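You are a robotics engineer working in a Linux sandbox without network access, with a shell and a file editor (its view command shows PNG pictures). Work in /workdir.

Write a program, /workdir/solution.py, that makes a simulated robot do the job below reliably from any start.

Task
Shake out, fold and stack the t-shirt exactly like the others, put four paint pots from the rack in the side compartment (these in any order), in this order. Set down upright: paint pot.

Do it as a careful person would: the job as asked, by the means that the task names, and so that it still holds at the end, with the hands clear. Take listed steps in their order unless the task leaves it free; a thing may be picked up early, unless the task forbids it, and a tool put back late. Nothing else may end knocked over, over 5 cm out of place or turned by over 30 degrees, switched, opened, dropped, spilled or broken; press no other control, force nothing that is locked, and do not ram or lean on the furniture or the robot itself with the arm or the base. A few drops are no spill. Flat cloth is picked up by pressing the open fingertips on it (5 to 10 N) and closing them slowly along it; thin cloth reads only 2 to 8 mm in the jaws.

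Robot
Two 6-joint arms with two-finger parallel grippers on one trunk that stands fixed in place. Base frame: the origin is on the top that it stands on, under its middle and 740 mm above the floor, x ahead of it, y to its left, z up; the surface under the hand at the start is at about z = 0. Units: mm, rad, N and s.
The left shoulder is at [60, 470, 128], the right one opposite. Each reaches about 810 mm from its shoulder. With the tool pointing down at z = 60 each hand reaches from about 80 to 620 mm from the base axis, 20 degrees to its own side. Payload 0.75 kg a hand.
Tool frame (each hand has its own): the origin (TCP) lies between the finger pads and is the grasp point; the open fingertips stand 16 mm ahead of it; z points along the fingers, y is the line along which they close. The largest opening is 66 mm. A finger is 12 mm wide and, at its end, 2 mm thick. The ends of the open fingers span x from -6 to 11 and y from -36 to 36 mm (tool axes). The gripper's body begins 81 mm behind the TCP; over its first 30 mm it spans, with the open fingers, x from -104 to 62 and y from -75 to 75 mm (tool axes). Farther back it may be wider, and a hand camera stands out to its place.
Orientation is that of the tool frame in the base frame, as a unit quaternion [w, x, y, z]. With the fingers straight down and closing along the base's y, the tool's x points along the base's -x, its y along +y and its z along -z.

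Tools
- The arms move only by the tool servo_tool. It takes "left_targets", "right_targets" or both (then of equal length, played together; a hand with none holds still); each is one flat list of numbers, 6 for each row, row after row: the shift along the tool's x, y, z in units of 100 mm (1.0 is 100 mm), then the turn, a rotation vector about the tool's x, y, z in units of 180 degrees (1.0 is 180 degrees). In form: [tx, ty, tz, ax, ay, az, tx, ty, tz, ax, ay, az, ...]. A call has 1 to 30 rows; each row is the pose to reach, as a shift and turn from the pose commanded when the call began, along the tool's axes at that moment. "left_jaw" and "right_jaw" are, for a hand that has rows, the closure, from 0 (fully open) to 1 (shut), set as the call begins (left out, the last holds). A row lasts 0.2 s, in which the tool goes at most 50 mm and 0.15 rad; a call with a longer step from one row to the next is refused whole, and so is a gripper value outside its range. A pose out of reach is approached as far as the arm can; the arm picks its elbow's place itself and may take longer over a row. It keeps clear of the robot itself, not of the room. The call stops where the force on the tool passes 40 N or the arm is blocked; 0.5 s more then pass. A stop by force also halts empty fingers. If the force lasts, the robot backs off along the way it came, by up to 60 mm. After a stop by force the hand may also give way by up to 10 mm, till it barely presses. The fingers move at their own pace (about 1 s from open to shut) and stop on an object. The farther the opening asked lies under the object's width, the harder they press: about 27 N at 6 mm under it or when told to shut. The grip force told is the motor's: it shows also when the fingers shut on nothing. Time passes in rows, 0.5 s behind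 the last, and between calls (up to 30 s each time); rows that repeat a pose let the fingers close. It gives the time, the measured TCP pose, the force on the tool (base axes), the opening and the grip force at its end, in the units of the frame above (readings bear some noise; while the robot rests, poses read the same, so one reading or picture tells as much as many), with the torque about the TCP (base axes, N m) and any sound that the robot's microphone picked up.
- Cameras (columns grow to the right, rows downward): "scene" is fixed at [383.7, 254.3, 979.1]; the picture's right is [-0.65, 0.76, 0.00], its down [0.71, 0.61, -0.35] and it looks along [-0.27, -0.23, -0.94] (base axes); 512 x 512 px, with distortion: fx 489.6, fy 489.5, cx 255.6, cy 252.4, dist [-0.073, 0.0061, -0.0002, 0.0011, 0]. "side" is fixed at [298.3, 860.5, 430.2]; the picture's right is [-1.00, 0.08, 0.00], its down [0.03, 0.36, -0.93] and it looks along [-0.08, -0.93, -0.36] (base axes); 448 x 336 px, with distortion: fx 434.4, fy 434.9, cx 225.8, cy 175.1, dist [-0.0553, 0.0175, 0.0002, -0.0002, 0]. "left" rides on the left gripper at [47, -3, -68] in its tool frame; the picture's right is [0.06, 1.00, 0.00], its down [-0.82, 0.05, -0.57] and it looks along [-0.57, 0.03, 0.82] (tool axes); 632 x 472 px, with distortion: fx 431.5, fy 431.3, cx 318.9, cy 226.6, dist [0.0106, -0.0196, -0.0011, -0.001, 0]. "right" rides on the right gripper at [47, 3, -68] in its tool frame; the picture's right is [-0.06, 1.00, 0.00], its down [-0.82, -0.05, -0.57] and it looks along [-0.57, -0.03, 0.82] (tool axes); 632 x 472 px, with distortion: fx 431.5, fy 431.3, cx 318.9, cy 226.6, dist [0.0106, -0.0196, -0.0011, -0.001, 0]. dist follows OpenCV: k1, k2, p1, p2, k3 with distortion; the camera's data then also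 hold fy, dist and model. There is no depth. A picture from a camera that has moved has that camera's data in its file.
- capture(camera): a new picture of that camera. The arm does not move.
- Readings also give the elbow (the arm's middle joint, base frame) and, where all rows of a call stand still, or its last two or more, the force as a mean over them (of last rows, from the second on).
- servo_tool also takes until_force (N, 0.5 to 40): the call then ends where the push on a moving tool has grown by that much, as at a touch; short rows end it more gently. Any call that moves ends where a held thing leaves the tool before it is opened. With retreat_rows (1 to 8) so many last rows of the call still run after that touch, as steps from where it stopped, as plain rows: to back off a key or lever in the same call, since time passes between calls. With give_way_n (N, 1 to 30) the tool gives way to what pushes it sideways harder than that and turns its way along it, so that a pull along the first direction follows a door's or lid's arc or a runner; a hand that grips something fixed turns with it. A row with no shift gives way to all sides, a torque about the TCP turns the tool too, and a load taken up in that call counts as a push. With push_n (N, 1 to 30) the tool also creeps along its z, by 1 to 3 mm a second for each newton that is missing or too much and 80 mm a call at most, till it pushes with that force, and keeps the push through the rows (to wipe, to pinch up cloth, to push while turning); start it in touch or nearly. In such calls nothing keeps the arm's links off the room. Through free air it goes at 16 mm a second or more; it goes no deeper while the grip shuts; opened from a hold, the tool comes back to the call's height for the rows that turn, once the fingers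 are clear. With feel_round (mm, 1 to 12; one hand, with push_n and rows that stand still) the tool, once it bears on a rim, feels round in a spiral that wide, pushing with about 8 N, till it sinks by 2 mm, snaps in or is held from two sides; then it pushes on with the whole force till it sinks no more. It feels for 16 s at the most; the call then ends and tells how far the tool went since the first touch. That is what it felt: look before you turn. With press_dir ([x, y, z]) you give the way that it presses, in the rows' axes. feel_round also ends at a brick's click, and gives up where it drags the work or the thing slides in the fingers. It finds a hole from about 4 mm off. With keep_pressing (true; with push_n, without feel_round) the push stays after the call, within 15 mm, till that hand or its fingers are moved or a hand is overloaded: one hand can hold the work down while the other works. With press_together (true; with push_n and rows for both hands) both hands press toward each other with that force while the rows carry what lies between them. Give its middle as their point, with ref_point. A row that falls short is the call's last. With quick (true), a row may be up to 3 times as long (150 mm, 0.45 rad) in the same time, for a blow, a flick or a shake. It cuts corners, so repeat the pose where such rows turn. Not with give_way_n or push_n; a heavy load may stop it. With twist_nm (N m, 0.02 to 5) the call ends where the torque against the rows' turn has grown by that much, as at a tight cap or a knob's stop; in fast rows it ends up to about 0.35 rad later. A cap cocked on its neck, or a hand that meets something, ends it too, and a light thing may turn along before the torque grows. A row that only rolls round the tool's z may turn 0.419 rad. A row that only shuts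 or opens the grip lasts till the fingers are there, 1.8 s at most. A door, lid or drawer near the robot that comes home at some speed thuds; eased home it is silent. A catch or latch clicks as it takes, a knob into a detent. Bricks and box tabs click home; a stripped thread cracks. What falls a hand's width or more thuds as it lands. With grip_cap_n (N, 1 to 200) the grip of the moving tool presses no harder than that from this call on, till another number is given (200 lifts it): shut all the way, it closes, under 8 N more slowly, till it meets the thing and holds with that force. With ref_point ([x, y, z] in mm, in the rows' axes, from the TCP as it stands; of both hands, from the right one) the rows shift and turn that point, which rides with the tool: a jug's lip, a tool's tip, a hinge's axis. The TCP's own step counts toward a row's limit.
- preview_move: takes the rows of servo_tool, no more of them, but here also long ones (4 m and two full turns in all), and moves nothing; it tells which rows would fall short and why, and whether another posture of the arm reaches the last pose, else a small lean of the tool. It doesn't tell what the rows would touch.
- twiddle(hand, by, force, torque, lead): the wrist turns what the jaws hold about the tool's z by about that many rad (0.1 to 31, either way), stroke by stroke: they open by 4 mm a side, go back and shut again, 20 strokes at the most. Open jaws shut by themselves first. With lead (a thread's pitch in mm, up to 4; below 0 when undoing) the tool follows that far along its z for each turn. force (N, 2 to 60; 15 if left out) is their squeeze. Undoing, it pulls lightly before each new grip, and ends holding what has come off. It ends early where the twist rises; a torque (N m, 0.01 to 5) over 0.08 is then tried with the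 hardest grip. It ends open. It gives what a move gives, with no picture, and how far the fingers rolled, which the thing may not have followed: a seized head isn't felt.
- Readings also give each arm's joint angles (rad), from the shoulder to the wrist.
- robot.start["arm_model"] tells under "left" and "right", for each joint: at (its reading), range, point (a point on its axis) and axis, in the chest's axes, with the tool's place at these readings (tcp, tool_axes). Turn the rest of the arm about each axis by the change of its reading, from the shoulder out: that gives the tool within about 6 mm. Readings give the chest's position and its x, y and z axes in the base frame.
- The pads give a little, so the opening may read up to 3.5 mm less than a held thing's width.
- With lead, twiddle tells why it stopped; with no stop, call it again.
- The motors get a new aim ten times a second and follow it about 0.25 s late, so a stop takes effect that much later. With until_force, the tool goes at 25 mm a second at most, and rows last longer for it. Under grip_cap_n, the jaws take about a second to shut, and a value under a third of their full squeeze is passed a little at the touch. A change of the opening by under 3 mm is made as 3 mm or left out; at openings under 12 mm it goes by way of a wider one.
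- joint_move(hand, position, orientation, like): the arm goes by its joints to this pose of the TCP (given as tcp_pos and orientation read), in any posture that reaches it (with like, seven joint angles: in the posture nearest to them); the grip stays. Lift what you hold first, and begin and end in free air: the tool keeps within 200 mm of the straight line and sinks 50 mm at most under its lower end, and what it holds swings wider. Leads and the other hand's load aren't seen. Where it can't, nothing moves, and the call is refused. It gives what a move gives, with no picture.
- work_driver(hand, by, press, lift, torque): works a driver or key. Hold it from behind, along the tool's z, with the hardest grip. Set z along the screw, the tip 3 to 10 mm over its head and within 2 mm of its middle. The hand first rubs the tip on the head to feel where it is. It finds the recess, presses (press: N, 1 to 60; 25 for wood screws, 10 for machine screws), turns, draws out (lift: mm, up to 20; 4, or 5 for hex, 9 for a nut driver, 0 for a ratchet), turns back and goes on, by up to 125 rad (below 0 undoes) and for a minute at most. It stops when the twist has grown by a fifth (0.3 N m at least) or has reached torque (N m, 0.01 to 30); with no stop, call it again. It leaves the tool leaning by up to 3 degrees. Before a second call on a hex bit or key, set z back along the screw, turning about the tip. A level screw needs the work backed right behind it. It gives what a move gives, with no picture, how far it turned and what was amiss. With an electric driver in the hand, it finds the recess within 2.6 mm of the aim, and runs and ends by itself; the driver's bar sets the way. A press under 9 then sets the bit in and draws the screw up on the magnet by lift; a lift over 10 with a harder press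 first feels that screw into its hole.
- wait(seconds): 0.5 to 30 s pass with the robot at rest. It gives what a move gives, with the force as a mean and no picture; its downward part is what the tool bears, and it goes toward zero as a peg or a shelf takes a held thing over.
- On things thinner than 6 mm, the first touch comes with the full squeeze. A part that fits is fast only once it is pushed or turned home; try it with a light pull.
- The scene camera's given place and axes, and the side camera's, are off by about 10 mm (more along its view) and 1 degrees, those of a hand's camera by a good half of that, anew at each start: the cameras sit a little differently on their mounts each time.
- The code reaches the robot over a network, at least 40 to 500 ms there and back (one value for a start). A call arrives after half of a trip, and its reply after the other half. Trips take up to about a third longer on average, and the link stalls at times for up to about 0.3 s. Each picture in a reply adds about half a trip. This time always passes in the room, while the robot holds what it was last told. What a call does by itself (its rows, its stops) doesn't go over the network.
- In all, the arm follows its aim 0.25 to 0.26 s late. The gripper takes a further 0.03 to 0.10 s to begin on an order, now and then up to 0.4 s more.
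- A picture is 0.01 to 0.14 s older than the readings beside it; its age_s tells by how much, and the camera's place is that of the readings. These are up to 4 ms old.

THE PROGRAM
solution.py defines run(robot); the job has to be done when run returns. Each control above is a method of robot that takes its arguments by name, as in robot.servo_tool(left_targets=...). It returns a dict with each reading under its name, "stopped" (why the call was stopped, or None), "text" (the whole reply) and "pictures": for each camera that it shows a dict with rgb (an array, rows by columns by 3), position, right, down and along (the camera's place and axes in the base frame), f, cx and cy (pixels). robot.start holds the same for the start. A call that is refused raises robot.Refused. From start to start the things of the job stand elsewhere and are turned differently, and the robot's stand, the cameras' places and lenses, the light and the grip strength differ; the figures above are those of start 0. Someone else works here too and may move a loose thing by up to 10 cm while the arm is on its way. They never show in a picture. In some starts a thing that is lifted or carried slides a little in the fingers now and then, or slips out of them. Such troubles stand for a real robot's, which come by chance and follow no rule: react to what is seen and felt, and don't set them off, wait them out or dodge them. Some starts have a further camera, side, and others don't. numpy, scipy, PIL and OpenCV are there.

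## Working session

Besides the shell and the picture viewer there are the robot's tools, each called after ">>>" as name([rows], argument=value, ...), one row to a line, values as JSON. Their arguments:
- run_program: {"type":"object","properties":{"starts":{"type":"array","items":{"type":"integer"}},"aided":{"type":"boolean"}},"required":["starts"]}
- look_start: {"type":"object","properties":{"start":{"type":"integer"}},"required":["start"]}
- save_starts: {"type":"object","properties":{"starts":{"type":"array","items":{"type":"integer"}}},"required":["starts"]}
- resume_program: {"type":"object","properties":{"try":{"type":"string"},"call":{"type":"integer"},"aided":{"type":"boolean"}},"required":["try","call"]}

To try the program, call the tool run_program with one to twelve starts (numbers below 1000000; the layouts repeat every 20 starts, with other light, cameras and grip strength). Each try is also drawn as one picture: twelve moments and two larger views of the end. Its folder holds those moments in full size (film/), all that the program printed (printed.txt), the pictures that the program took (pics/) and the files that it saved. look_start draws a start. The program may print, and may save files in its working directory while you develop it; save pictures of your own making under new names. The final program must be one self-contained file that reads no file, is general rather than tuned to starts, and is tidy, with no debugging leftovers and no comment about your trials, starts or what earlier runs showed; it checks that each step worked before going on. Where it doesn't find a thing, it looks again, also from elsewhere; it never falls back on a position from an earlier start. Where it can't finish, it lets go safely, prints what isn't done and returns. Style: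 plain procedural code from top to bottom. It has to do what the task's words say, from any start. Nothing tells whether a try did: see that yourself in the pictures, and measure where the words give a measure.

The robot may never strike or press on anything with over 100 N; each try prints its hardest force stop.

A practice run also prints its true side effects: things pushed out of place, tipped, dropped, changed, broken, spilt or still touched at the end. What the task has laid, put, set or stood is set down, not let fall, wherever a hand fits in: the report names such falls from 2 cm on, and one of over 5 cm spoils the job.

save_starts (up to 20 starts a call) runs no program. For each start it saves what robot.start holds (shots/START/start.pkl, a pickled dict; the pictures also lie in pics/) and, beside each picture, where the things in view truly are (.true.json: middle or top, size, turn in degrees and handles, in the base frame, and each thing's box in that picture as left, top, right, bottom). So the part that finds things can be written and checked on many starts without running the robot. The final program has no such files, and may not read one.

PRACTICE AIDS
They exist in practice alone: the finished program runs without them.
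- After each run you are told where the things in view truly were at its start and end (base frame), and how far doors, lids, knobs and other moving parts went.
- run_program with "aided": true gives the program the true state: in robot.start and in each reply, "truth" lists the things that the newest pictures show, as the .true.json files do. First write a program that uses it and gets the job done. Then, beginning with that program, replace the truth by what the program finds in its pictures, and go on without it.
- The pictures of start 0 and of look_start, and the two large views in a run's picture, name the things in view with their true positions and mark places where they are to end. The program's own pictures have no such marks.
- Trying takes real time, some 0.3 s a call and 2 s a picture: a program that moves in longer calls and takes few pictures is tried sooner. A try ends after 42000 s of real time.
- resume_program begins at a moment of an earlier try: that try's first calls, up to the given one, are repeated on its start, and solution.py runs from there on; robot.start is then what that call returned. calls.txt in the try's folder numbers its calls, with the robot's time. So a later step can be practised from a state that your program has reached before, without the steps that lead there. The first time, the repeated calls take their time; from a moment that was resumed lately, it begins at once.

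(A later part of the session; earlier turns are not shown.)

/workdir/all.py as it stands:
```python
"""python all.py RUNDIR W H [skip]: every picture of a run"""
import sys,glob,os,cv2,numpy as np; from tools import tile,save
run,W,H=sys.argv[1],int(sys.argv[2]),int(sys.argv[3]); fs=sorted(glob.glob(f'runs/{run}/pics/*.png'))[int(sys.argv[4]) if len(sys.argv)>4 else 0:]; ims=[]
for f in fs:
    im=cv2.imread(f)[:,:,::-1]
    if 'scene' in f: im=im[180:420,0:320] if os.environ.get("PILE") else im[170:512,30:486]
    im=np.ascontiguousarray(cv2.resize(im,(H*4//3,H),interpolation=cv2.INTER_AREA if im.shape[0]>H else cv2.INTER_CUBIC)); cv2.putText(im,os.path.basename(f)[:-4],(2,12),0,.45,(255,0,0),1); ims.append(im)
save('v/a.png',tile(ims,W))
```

```bash
cd /workdir && cut -c1-170 runs/019_start6/log.txt | tail -60; PILE=1 python all.py 019_start6 4 350 6
```

```text
#1[13s] joint t=97.6  | l [402 659 341] e=[ 2 -1  1] F=[-9 -4 -8] w=65.6 | r [ 282 -432  278] e=[0 0 0] F=[-4  0 -6] w=65.9
#2[6s] joint t=98.6  | l [402 660 341] e=[2 0 1] F=[-8 -5 -8] w=65.6 | r [ 281 -432  278] e=[ 1 -2 -2] F=[ 2 -1  0] w=65.9
#3 cap scene TRUE [[515, 450, 2], [181, 527, 8], [-20, 241, 8], [485, 62, 6]] [199, 55, 2] 0.96 23.0
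BOX [ 360.8 -152.6   -0.9] pile [ 366.  -199.7    1.8] wall 18.37
#4 cap scene TRUE [[515, 450, 2], [181, 527, 8], [-20, 241, 8], [485, 62, 6]] [199, 55, 2] 0.96 23.0
#5 cap left TRUE [[515, 450, 2], [181, 527, 8], [-20, 241, 8], [485, 62, 6]] [199, 55, 2] 0.96 23.0
   fits {'flat': 0.96, 'by the sleeves': 0.72, 'by sleeve +1': 0.62, 'by sleeve -1': 0.64}
ROUND flat 0.96 [211.3  64.2  72.9]
#6[51s] servo t=107.8  | l [440 462  45] e=[-1  2  4] F=[1 0 3] w=37.8 | r [316  56  51] e=[-3 -3 10] F=[ -5 -11   0] w=38.1
#7 cap scene TRUE [[515, 450, 2], [181, 527, 8], [-20, 241, 8], [485, 62, 6]] [199, 55, 2] 0.96 23.0
   changed 0.0
#8[11s] servo t=109.6  | l [442 461  19] e=[-1  2  6] F=[1 0 4] w=37.4 | r [318  61  23] e=[-3 -1 17] F=[ -8 -16   5] w=38.1
   press ('right', [0.0, 2.4, 3.3], 5.6) ('left', [0.5, 0.3, 0.3], 0.6)
#9[11s] servo t=110.6  | l [443 461  18] e=[0 2 9] F=[0 0 8] w=37.4 | r [319  62  23] e=[-2  0 17] F=[ -8 -15   6] w=38.1
   press ('right', [0.2, 2.9, 3.3], 6.3) ('left', [1.4, 0.4, -0.7], 4.6)
#10[52s] servo t=116.4  | l [444 460  18] e=[1 1 8] F=[1 0 8] w=6.7 | r [318  63  22] e=[-3  1 16] F=[ -6 -12   4] w=3.5
  P hold 6 460 415
#11[50s] servo t=121.0  | l [521 196 460] e=[-1 -3 10] F=[ 0 -1  4] w=2.9 | r [116 153 452] e=[11  6  2] F=[ 1 -9 -6] w=3.5
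#12[16s] servo t=122.7  | l [523 195 454] e=[ 1 -4  4] F=[-12   7 -13] w=2.9 | r [116 153 458] e=[11  5  8] F=[  1 -16 -13] w=3.5
#13[23s] servo t=125.5  | l [507 320 210] e=[ 0 -1 -4] F=[16 -6  4] w=2.9 | r [ 97 269 214] e=[ 7 -2  0] F=[  0 -23  -3] w=3.5
#14[31s] servo t=128.5  | l [528 123  35] e=[-4  4  7] F=[-16  11  -1] w=2.9 | r [115  67  28] e=[ 0 -1  0] F=[ 1 18  0] w=3.5
#15[17s] servo t=130.1  | l [528 122  36] e=[-4  3  8] F=[-17  11  -1] w=41.9 | r [115  66  28] e=[ 0 -2  0] F=[0 9 0] w=42.2
#16[11s] servo t=131.7  | l [529 120 168] e=[-1 -1 -5] F=[ 14 -10   2] w=41.9 | r [117  66 164] e=[  2  -2 -10] F=[ 1  5 -3] w=42.2
#17[2s] servo t=135.8  | l [399 659 342] e=[-1 -1  2] F=[-9 -5 -9] w=65.9 | r [ 279 -429  276] e=[-1  1 -4] F=[-1  1 -5] w=65.9
#18 cap scene TRUE [[536, 175, 2], [493, 285, 2], [149, 203, 1], [142, 225, 11]] [55, 165, 2] 0.56 33.0
#19 cap left TRUE [[536, 175, 2], [493, 285, 2], [149, 203, 1], [142, 225, 11]] [55, 165, 2] 0.56 33.0
  strip [285.3 199.5   6.1] True length 492.62 [-119.1  110.2 -110.3  107.9  -99.6  106.5 -104.6  105.3 -112.4  105.3] [-218.4  232.6 -241.3  239.8 -232.9  240.4 -238.9  
#20[3s] servo t=141.3  | l [ 79 278  46] e=[1 1 3] F=[ 0 -1  3] w=40.0 | r [77 82 53] e=[-1 -2 10] F=[0 1 2] w=40.0
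#21 cap scene TRUE [[536, 175, 2], [493, 285, 2], [149, 203, 1], [142, 225, 11]] [55, 165, 2] 0.56 33.0
   changed 0.0
#22[6s] servo t=143.0  | l [ 77 277  20] e=[ 1 -1  3] F=[ 2  0 11] w=40.0 | r [78 84 22] e=[-2 -2 14] F=[-1  1  6] w=40.0
   press ('right', [-0.9, 0.6, 0.8], 3.7) ('left', [-0.0, -1.2, -0.7], 7.9)
#23[15s] servo t=144.1  | l [ 77 276  20] e=[ 1 -1  3] F=[ 1  0 11] w=40.0 | r [78 86 22] e=[-2 -1 17] F=[-1  0  8] w=40.0
   press ('right', [-0.5, 1.9, 0.4], 5.5) ('left', [-0.0, -1.4, -0.7], 8.1)
#24[18s] servo t=145.5  | l [ 88 278  20] e=[-2 -1  2] F=[-3 -1  5] w=3.2 | r [94 86 23] e=[ 0 -1 18] F=[ 0 -9  6] w=1.9
#25[11s] servo t=146.5  | l [ 88 278  20] e=[-2 -1  2] F=[-3 -1  3] w=3.2 | r [94 86 23] e=[ 0 -1 18] F=[-1 -9  6] w=1.9
  D hold [78.2 86.5] [ 77.6 276.8] 191
#26[43s] servo t=151.0  | l [339 273 525] e=[ 6 -3 -5] F=[-1  0 -7] w=2.9 | r [342  98 523] e=[ 5 14 -7] F=[-2 -1 -5] w=1.9
#27 cap scene TRUE [[382, 106, 50], [390, 273, 101], [338, 238, 411], [364, 64, 320]] [302, 171, 506] 0.13 537.0
#29[27s] servo t=154.9  | l [ 297 -106  546] e=[ 4 -3  6] F=[-6 11 -7] w=2.9 | r [ 298 -290  538] e=[ 7  5 -2] F=[1 3 0] w=1.9
#30 cap scene TRUE [[325, -240, 58], [321, -117, 140], [301, -147, 452], [309, -356, 340]] [272, -214, 518] 0.11 561.0
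#32[26s] servo t=158.8  | l [ 493 -106  283] e=[0 0 3] F=[-14  14  -5] w=2.9 | r [ 490 -294  288] e=[-1  3  8] F=[1 1 4] w=1.9
#33 cap scene TRUE [[333, -239, 47], [347, -105, 52], [487, -149, 182], [493, -374, 90]] [465, -224, 252] 0.27 293.0
#35[18s] servo t=161.4  | l [ 394 -106  207] e=[ 1 -1  7] F=[-2  6 -2] w=2.9 | r [ 394 -297  200] e=[ 3 -1  0] F=[10  2  3] w=1.9
#36[19s] servo t=163.5  | l [ 274 -100   79] e=[ 1  3 -5] F=[  3 -16  -1] w=2.9 | r [ 273 -297   86] e=[ 2 -3  2] F=[6 3 1] w=1.9
#37 cap scene TRUE [[333, -239, 47], [347, -104, 52], [387, -132, 75], [439, -336, 1]] [271, -216, 54] 0.32 92.0
#39[18s] servo t=165.7  | l [ 275 -100   80] e=[ 1  3 -4] F=[  2 -16  -1] w=25.9 | r [ 273 -296   87] e=[ 2 -2  3] F=[5 2 0] w=25.9
#40[12s] servo t=167.1  | l [253 -94 215] e=[ 1 -1 -5] F=[ 0  4 -5] w=25.9 | r [ 250 -310  214] e=[-1 -4 -6] F=[ 1  0 -4] w=25.9
#41[2s] servo t=171.2  | l [400 659 340] e=[ 0 -1  0] F=[-7 -5 -9] w=65.9 | r [ 277 -429  277] e=[-3  1 -3] F=[-5  0 -5] w=65.9
#42 cap scene TRUE [[333, -239, 47], [346, -104, 52], [388, -127, 74], [439, -336, 1]] [276, -215, 47] 0.33 87.0
#44[2s] servo t=174.0  | l [401 659 341] e=[ 1 -1  1] F=[-8 -4 -8] w=65.9 | r [ 200 -204  259] e=[ 0 -4 -1] F=[-1 -5 -5] w=65.9
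#45 cap right TRUE [[333, -239, 47], [346, -104, 52], [388, -127, 74], [439, -336, 1]] [276, -215, 47] 0.33 87.0
```

```bash
cd /workdir && wc -l parts/*.py && cat parts/a_head.py parts/e_motion.py parts/f_cloth.py
```

```text
   62 parts/a_head.py
   93 parts/b_cam.py
  145 parts/c_shirt.py
  116 parts/d_box.py
  170 parts/e_motion.py
  169 parts/f_cloth.py
  153 parts/g_spread.py
   84 parts/h_fold.py
  112 parts/i_pots.py
   37 parts/z_run.py
 1141 total
"""Shake out, fold and stack the t-shirt, then put the four paint pots in the side compartment.

Lengths are in mm in the base frame, headings in degrees from +x toward +y.
"""
import cv2
import numpy as np
from scipy import ndimage
from scipy.optimize import least_squares
from scipy.spatial.transform import Rotation
import sys; sys.path.insert(0, '/workdir'); import dbg; from dbg import log  # DBG

HANDS = ("left", "right")
SHOULDER = {"left": np.array([60.0, 470, 128]), "right": np.array([60.0, -470, 128])}
TABLE_EDGE = 560

state = {"reading": {}, "command": {}, "goal": {}}


class Setback(Exception):
    """A step did not go as planned."""


# ---------------------------------------------------------------- plane geometry

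def unit(vector):
    return vector / max(np.linalg.norm(vector), 1e-9)


def heading(vector):
    return np.degrees(np.arctan2(vector[1], vector[0]))


def toward(angle):
    return np.array([np.cos(np.radians(angle)), np.sin(np.radians(angle))])


def wrap(angle, period=360):
    return (angle + period / 2) % period - period / 2


def azimuth(hand, point):
    return heading(np.asarray(point)[:2] - SHOULDER[hand][:2])


def radius(hand, point):
    return np.linalg.norm(np.asarray(point)[:2] - SHOULDER[hand][:2])


def axes(angle):
    """Rows: the direction across a heading (to its right) and the direction along it."""
    return np.array([toward(angle - 90), toward(angle)])


def placed(frame, points):
    """Base-frame places of (across, along) points of a frame (x, y, heading)."""
    return frame[:2] + np.asarray(points, float) @ axes(frame[2])


def local(frame, points):
    return (points - frame[:2]) @ axes(frame[2]).T


# ---------------------------------------------------------------- moving the arms
# A hand's goal is (x, y, z, yaw, lean, roll). It points down, tipped by lean toward its yaw and by roll
# to the right of that, and further outward if it has to be to reach.

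PARK = {"left": (400, 660, 340, -106, 0, 0), "right": (280, -430, 280, 20, 0, 0)}
TILTS = np.arange(0, 130, 0.5)


def call(name, **arguments):
    robot = state["robot"]
    try:
        reply = getattr(robot, name)(**arguments)
    except robot.Refused as refusal:
        for hand in HANDS:
            adopt_reading(hand)
        raise Setback(f"{name} was refused: {refusal}")
    state["reading"].update(reply)
    dbg.called(state, name, arguments, reply)  # DBG
    return reply


def look(camera):
    picture = call("capture", camera=camera)["pictures"][camera]
    return corrected(picture, state["scene_fix"]) if camera == "scene" else picture


def tcp(hand):
    return np.array(state["reading"][hand + "_tcp_pos"], float)


def tool_axes(hand):
    return Rotation.from_quat(np.roll(state["reading"][hand + "_orientation"], -1)).as_matrix()


def force(hand):
    return np.array(state["reading"][hand + "_contact_force"], float)


def opening(hand):
    return state["reading"][hand + "_gripper_width"]


def holds_cloth(hand):
    return 0.8 < opening(hand) < 22


def adopt_reading(hand):
    """Makes the measured pose the commanded one, as the robot itself does after a stop."""
    turn = tool_axes(hand)
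    axis = np.cross(turn[:, 2], [0, 0, -1.0])
    upright = Rotation.from_rotvec(unit(axis) * np.arctan2(np.linalg.norm(axis), -turn[2, 2])).as_matrix() @ turn
    outward = azimuth(hand, tcp(hand))
    state["command"][hand] = (tcp(hand), turn)
    state["goal"][hand] = np.r_[tcp(hand), outward + wrap(heading(-upright[:, 0]) - outward), 0, 0]


def tipped(tilts, angle):
    return Rotation.from_rotvec(np.radians(np.reshape(tilts, (-1, 1))) * np.r_[toward(angle - 90), 0]).as_matrix()


def pose(hand, goal):
    """The pose to command for a goal: raised by the arm's sag, with the least tilt that the arm needs."""
    place = goal[:3] + [0, 0, 21 * min(1, (radius(hand, goal) / 620) ** 2)]
    down = Rotation.from_euler("z", goal[3], degrees=True).as_matrix() @ np.diag([-1.0, 1, -1])
    inward = np.interp(radius(hand, goal), [150, 215], [17, 0])
    down = tipped(goal[5], goal[3] - 90)[0] @ tipped(goal[4], goal[3])[0] @ down
    turns = tipped(TILTS - inward, azimuth(hand, goal)) @ down
    wrist = place - 200 * turns[:, :, 2] - SHOULDER[hand]
    stretch, level = np.linalg.norm(wrist, axis=1), np.linalg.norm(wrist[:, :2], axis=1) + 1e-6
    rise = np.arctan2(wrist[:, 2], level) - np.arccos(np.clip(stretch / 606, 0, 1))
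    forearm = np.c_[wrist[:, :2] * (np.cos(rise) / level)[:, None], np.sin(rise)]
    bend = np.degrees(np.arccos(np.clip((forearm * turns[:, :, 2]).sum(1), -1, 1)))
    excess = np.maximum(stretch - 590, bend - 118)
    if excess.min() > 10: log('  !! out of reach', hand, np.round(goal), round(excess.min()))  # DBG
    return place, turns[np.argmax(excess <= max(0, excess.min() + 1))]


def play(paths, jaws=None, **options):
    """Sends lists of poses as rows; jaws are openings in mm."""
    for first in range(0, len(next(iter(paths.values()))), 30):
        arguments = dict(options)
        for hand, path in paths.items():
            origin, basis = state["command"][hand]
            rows = [np.r_[basis.T @ (place - origin) / 100, Rotation.from_matrix(basis.T @ turn).as_rotvec() / np.pi]
                    for place, turn in path[first:first + 30]]
            arguments[hand + "_targets"] = np.ravel(rows).tolist()
            state["command"][hand] = path[first:first + 30][-1]
            if jaws and hand in jaws:
                arguments[hand + "_jaw"] = 1 - jaws[hand] / 66
        reply = call("servo_tool", **arguments)
        if reply["stopped"] or "out of reach" in reply["text"]:
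            for hand in paths:
                adopt_reading(hand)
            raise Setback(reply["stopped"] or "a pose was out of reach")


def between(first, second, share):
    swing = Rotation.from_matrix(first[1].T @ second[1]).as_rotvec()
    return first[0] + (second[0] - first[0]) * share, first[1] @ Rotation.from_rotvec(swing * share).as_matrix()


def paced(paths, step):
    """The paths resampled together, so that no row shifts by more than step or turns too far."""
    cost = 1e-9
    for path in paths.values():
        places, turns = np.array([p for p, _ in path]), Rotation.from_matrix([t for _, t in path])
        cost = np.maximum(cost, np.linalg.norm(np.diff(places, axis=0), axis=1) / step)
        cost = np.maximum(cost, (turns[:-1].inv() * turns[1:]).magnitude() / 0.14)
    total = np.r_[0, np.cumsum(cost)]
    marks = np.interp(np.linspace(0, total[-1], int(np.ceil(total[-1])) + 1)[1:], total, np.arange(len(total)))
    indices = np.minimum(marks.astype(int), len(total) - 2)
    return {hand: [between(path[i], path[i + 1], mark - i) for mark, i in zip(marks, indices)]
            for hand, path in paths.items()}


def go(ways, jaws=None, step=48):
    """Moves the hands through equally many goals each; angles that are left out stay."""
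    paths = {}
    for hand, way in ways.items():
        paths[hand] = [state["command"][hand]]
        for point in way:
            start = state["goal"][hand]
            end = np.r_[point, start[len(point):]]
            place, turn = pose(hand, start)
            shift = paths[hand][-1][0] - place
            swing = Rotation.from_matrix(turn.T @ paths[hand][-1][1]).as_rotvec()
            for share in np.linspace(0, 1, 13)[1:]:
                place, turn = pose(hand, start + (end - start) * share)
                paths[hand].append((place + shift * (1 - share), turn @ Rotation.from_rotvec(swing * (1 - share)).as_matrix()))
            state["goal"][hand] = end
    play(paced(paths, step), jaws)


def grip(jaws, **options):
    play({hand: [state["command"][hand]] for hand in jaws}, jaws, **options)


def jump(hand, goal):
    """Goes by the joints, which also clears any offset that a stop has left in the command."""
    goal = state["goal"][hand] = np.array(goal, float)
    place, turn = state["command"][hand] = pose(hand, goal)
    like = list(state["reading"][hand + "_joint angles"])
    like[4], like[6] = 0.0, float(np.radians(goal[3] - azimuth(hand, goal)))
    orientation = np.roll(Rotation.from_matrix(turn).as_quat(), 1)
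    if call("joint_move", hand=hand, position=place.tolist(), orientation=orientation.tolist(), like=like)["stopped"]:
        adopt_reading(hand)
        raise Setback(f"the {hand} arm was stopped")


def park():
    if any(np.abs(state["goal"][hand] - PARK[hand]).max() > 1 or opening(hand) < 60 for hand in HANDS):
        go({hand: [PARK[hand]] for hand in HANDS}, jaws=dict.fromkeys(HANDS, 66))


def press(places):
    """From just above these TCP places, lowers each hand till it bears on what is below."""
    rest = {hand: min(force(hand)[2], 4) for hand in places}
    give = {hand: 0.15 + 3 * (radius(hand, place) / 1000) ** 2 for hand, place in places.items()}
    ways = {hand: [place - (tcp(hand) - state["goal"][hand][:3]) - [0, 0, 4 * give[hand] - 1]]
            for hand, place in places.items()}
    for _ in range(6):
        go(ways, step=20)
        push = {hand: force(hand)[2] - rest[hand] for hand in places}
        log('   press', *[(h, np.round(tcp(h) - places[h], 1).tolist(), round(push[h], 1)) for h in places])  # DBG
        ways = {hand: [state["goal"][hand][:3] - [0, 0, np.clip((7 - push[hand]) * give[hand], 2, 10)]]
                for hand in places if push[hand] < 4}
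        if not ways:
            break


# ---------------------------------------------------------------- handling cloth

def survey():
    """Parks the hands and looks at the shirt on the table."""
    park()
    mask, known, face_up = combine(look("scene"), look("left"))
    state["bare"] = known & ~mask
    return mask, known, face_up


def cloth_on_table():
    """The cells where the scene camera sees cloth beside the box just now."""
    scene = look("scene")
    return ndimage.binary_opening((from_above(scene, classify(scene)) > 0.5) & (GRID[..., 1] > 0), iterations=2)


def check_unmoved():
    """Makes sure that no cloth lies where the last survey saw none."""
    if "bare" in state:
        new = area(ndimage.binary_opening(state.pop("bare") & cloth_on_table(), iterations=4))
        log('   changed', new)  # DBG
        if new > 3000:
            raise Setback("the shirt has been moved")


def can_pinch(hand, points):
    distance = np.linalg.norm(points - SHOULDER[hand][:2], axis=-1)
    return (distance > 140) & (distance < 745) & (points[..., 0] < TABLE_EDGE - 22) & (points[..., 0] > 22)


def reachable_spot(hand, mask, spot, tolerance=35):
    """The spot, or a place on the cloth near it if the hand cannot pinch there; None if there is none."""
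    if can_pinch(hand, spot):
        return spot
    distance = np.linalg.norm(GRID - spot, axis=-1)
    good = (CELL * ndimage.distance_transform_edt(mask) >= 10) & can_pinch(hand, GRID) & (distance < tolerance)
    return GRID[good][np.argmin(distance[good])] if good.any() else None


def inside_tip(mask, tip, inset=17):
    cells = GRID[mask]
    return tip + inset * unit(cells[np.linalg.norm(cells - tip, axis=1) < 45].mean(0) - tip)


def corner_spot(mask, frame, point, outward):
    """A place to pinch just inside the silhouette's corner, near a point of the shirt's frame."""
    cells = GRID[mask]
    distance = np.linalg.norm(cells - placed(frame, point), axis=1)
    cells = cells[distance < max(55, distance.min() + 25)]
    return inside_tip(mask, cells[np.argmax(local(frame, cells) @ outward)], 19)


def aimed(hand, spot, yaw=None):
    """A pinch at a spot; a hand that has to tilt far keeps its yaw outward, so that both fingers touch."""
    outward = azimuth(hand, spot)
    if yaw is None:
        return (*spot, outward, 0)
    freedom = np.interp(radius(hand, spot), [180, 220, 570, 650], [10, 90, 90, 0])
    return (*spot, outward + np.clip(wrap(yaw - outward, 180), -freedom, freedom), 0)


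def pinch(spots, width=38, height=0.0, slide=None):
    """Presses the open fingertips on the cloth at each (x, y, yaw, lean) and closes them."""
    places = {}
    for hand, (x, y, yaw, lean) in spots.items():
        turn = pose(hand, np.array([x, y, height + 18, yaw, lean, 0]))[1]
        places[hand] = np.array([x, y, height + 3 + 8 * abs(turn[2, 0])]) - turn @ [2.5, 0, 16]
    go({hand: [(*place[:2], max(state["goal"][hand][2], place[2] + 70), *spots[hand][2:]),
               place + [0, 0, 70], place + [0, 0, 22]] for hand, place in places.items()}, dict.fromkeys(spots, width))
    check_unmoved()
    for _ in range(2):
        press(places)
        if slide:
            go({hand: [state["goal"][hand][:3] + np.r_[slide[hand], 0]] for hand in places}, dict.fromkeys(places, 0), step=7)
        grip(dict.fromkeys(places, 0))
        places = {hand: place for hand, place in places.items() if not holds_cloth(hand)}
        if not places:
            return
        log('   MISSED', list(places))  # DBG
        go({hand: [place + [0, 0, 45]] for hand, place in places.items()})
        grip(dict.fromkeys(places, width + 14))
        go({hand: [place + [0, 0, 22]] for hand, place in places.items()})
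    raise Setback("the fingers did not catch the cloth")


def check_held(*hands):
    if not all(holds_cloth(hand) for hand in hands):
        raise Setback("the shirt slipped from the fingers")


def shake(*hands, depth=80):
    strokes = [depth, 0, depth, 0, 0]
    play({hand: [(state["command"][hand][0] - [0, 0, stroke], state["command"][hand][1]) for stroke in strokes]
          for hand in hands}, quick=True)
    check_held(*hands)


def let_go(*hands, brush=(0, 0), width=42):
    """Opens the hands and draws them back, after brushing the pinched tuft flat if asked to."""
    grip(dict.fromkeys(hands, width))
    ways = {}
    for hand in hands:
        place = state["goal"][hand][:3] + np.r_[brush, 0]
        back = place - 35 * state["command"][hand][1][:, 2]
        ways[hand] = [place, back + [0, 0, 15], back + [0, 0, 110]]
    go(ways)


def hold_line():
    """The heading, the distance and the downward slope from the right hand to the left one."""
    line = state["goal"]["left"][:3] - state["goal"]["right"][:3]
    span = np.linalg.norm(line)
    return 90 + wrap(heading(line) - 90), span, -np.degrees(np.arcsin(line[2] / span))


def carry(*stations, step=48):
    """Moves both hands as one. A station is the right hand's x, y, z and the hold line; its slope may be left out."""
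    now = np.r_[state["goal"]["right"][:3], hold_line()]
    spin = {hand: state["goal"][hand][3] - now[3] for hand in HANDS}
    ways = {hand: [] for hand in HANDS}
    for station in stations:
        station = np.r_[station, 0.0][:6]
        turning = np.abs(station - now)[[3, 5]].max()
        for x, y, z, angle, span, slope in np.linspace(now, station, 2 + int(turning / 15))[1:]:
            level, drop = span * toward(slope)
            for hand, place in (("right", (x, y, z)), ("left", (*([x, y] + level * toward(angle)), z - drop))):
                outward = azimuth(hand, place)
                ways[hand].append((*place, np.clip(spin[hand] + angle, outward - 140, outward + 140)))
        now = station
    go(ways, step=step)
    check_held(*HANDS)


HANG = {"left": (215, 130, 640, -20, 0), "right": (260, 130, 590, 60, 0)}
TRAIL = {"left": [(215, 130, 560), (330, 670, 45)], "right": [(270, 165, 480), (290, 215, 50)]}


def withdraw(hand):
    """Opens a hand, lifts it and parks it."""
    x, y, z = state["goal"][hand][:3]
    grip({hand: 50})
    if z < 170:
        back = np.array([x, y]) - 40 * toward(azimuth(hand, (x, y))) * (radius(hand, (x, y)) > 600)
        go({hand: [(*back, z + 110)]})
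    go({hand: [PARK[hand]]})
    jump(hand, PARK[hand])


def recover():
    """After a setback: lays down on the free table whatever cloth is still held, and parks both hands."""
    for _ in range(4):
        try:
            holders = [hand for hand in HANDS if holds_cloth(hand)]
            aloft = [hand for hand in holders if tcp(hand)[2] > 75 or tcp(hand)[1] < 50]
            keeper = aloft[0] if aloft else None
            for hand in HANDS:
                if hand != keeper:
                    withdraw(hand)
            if keeper:
                x, y, z = state["goal"][keeper][:3]
                inward = SHOULDER[keeper][:2] + toward(azimuth(keeper, (x, y))) * np.clip(radius(keeper, (x, y)), 300, 600)
                go({keeper: [(*inward, max(z, 600)), HANG[keeper], *TRAIL[keeper]]})
                withdraw(keeper)
            return
        except Setback as setback:
            log('  RECOVER', setback)  # DBG
            continue
```

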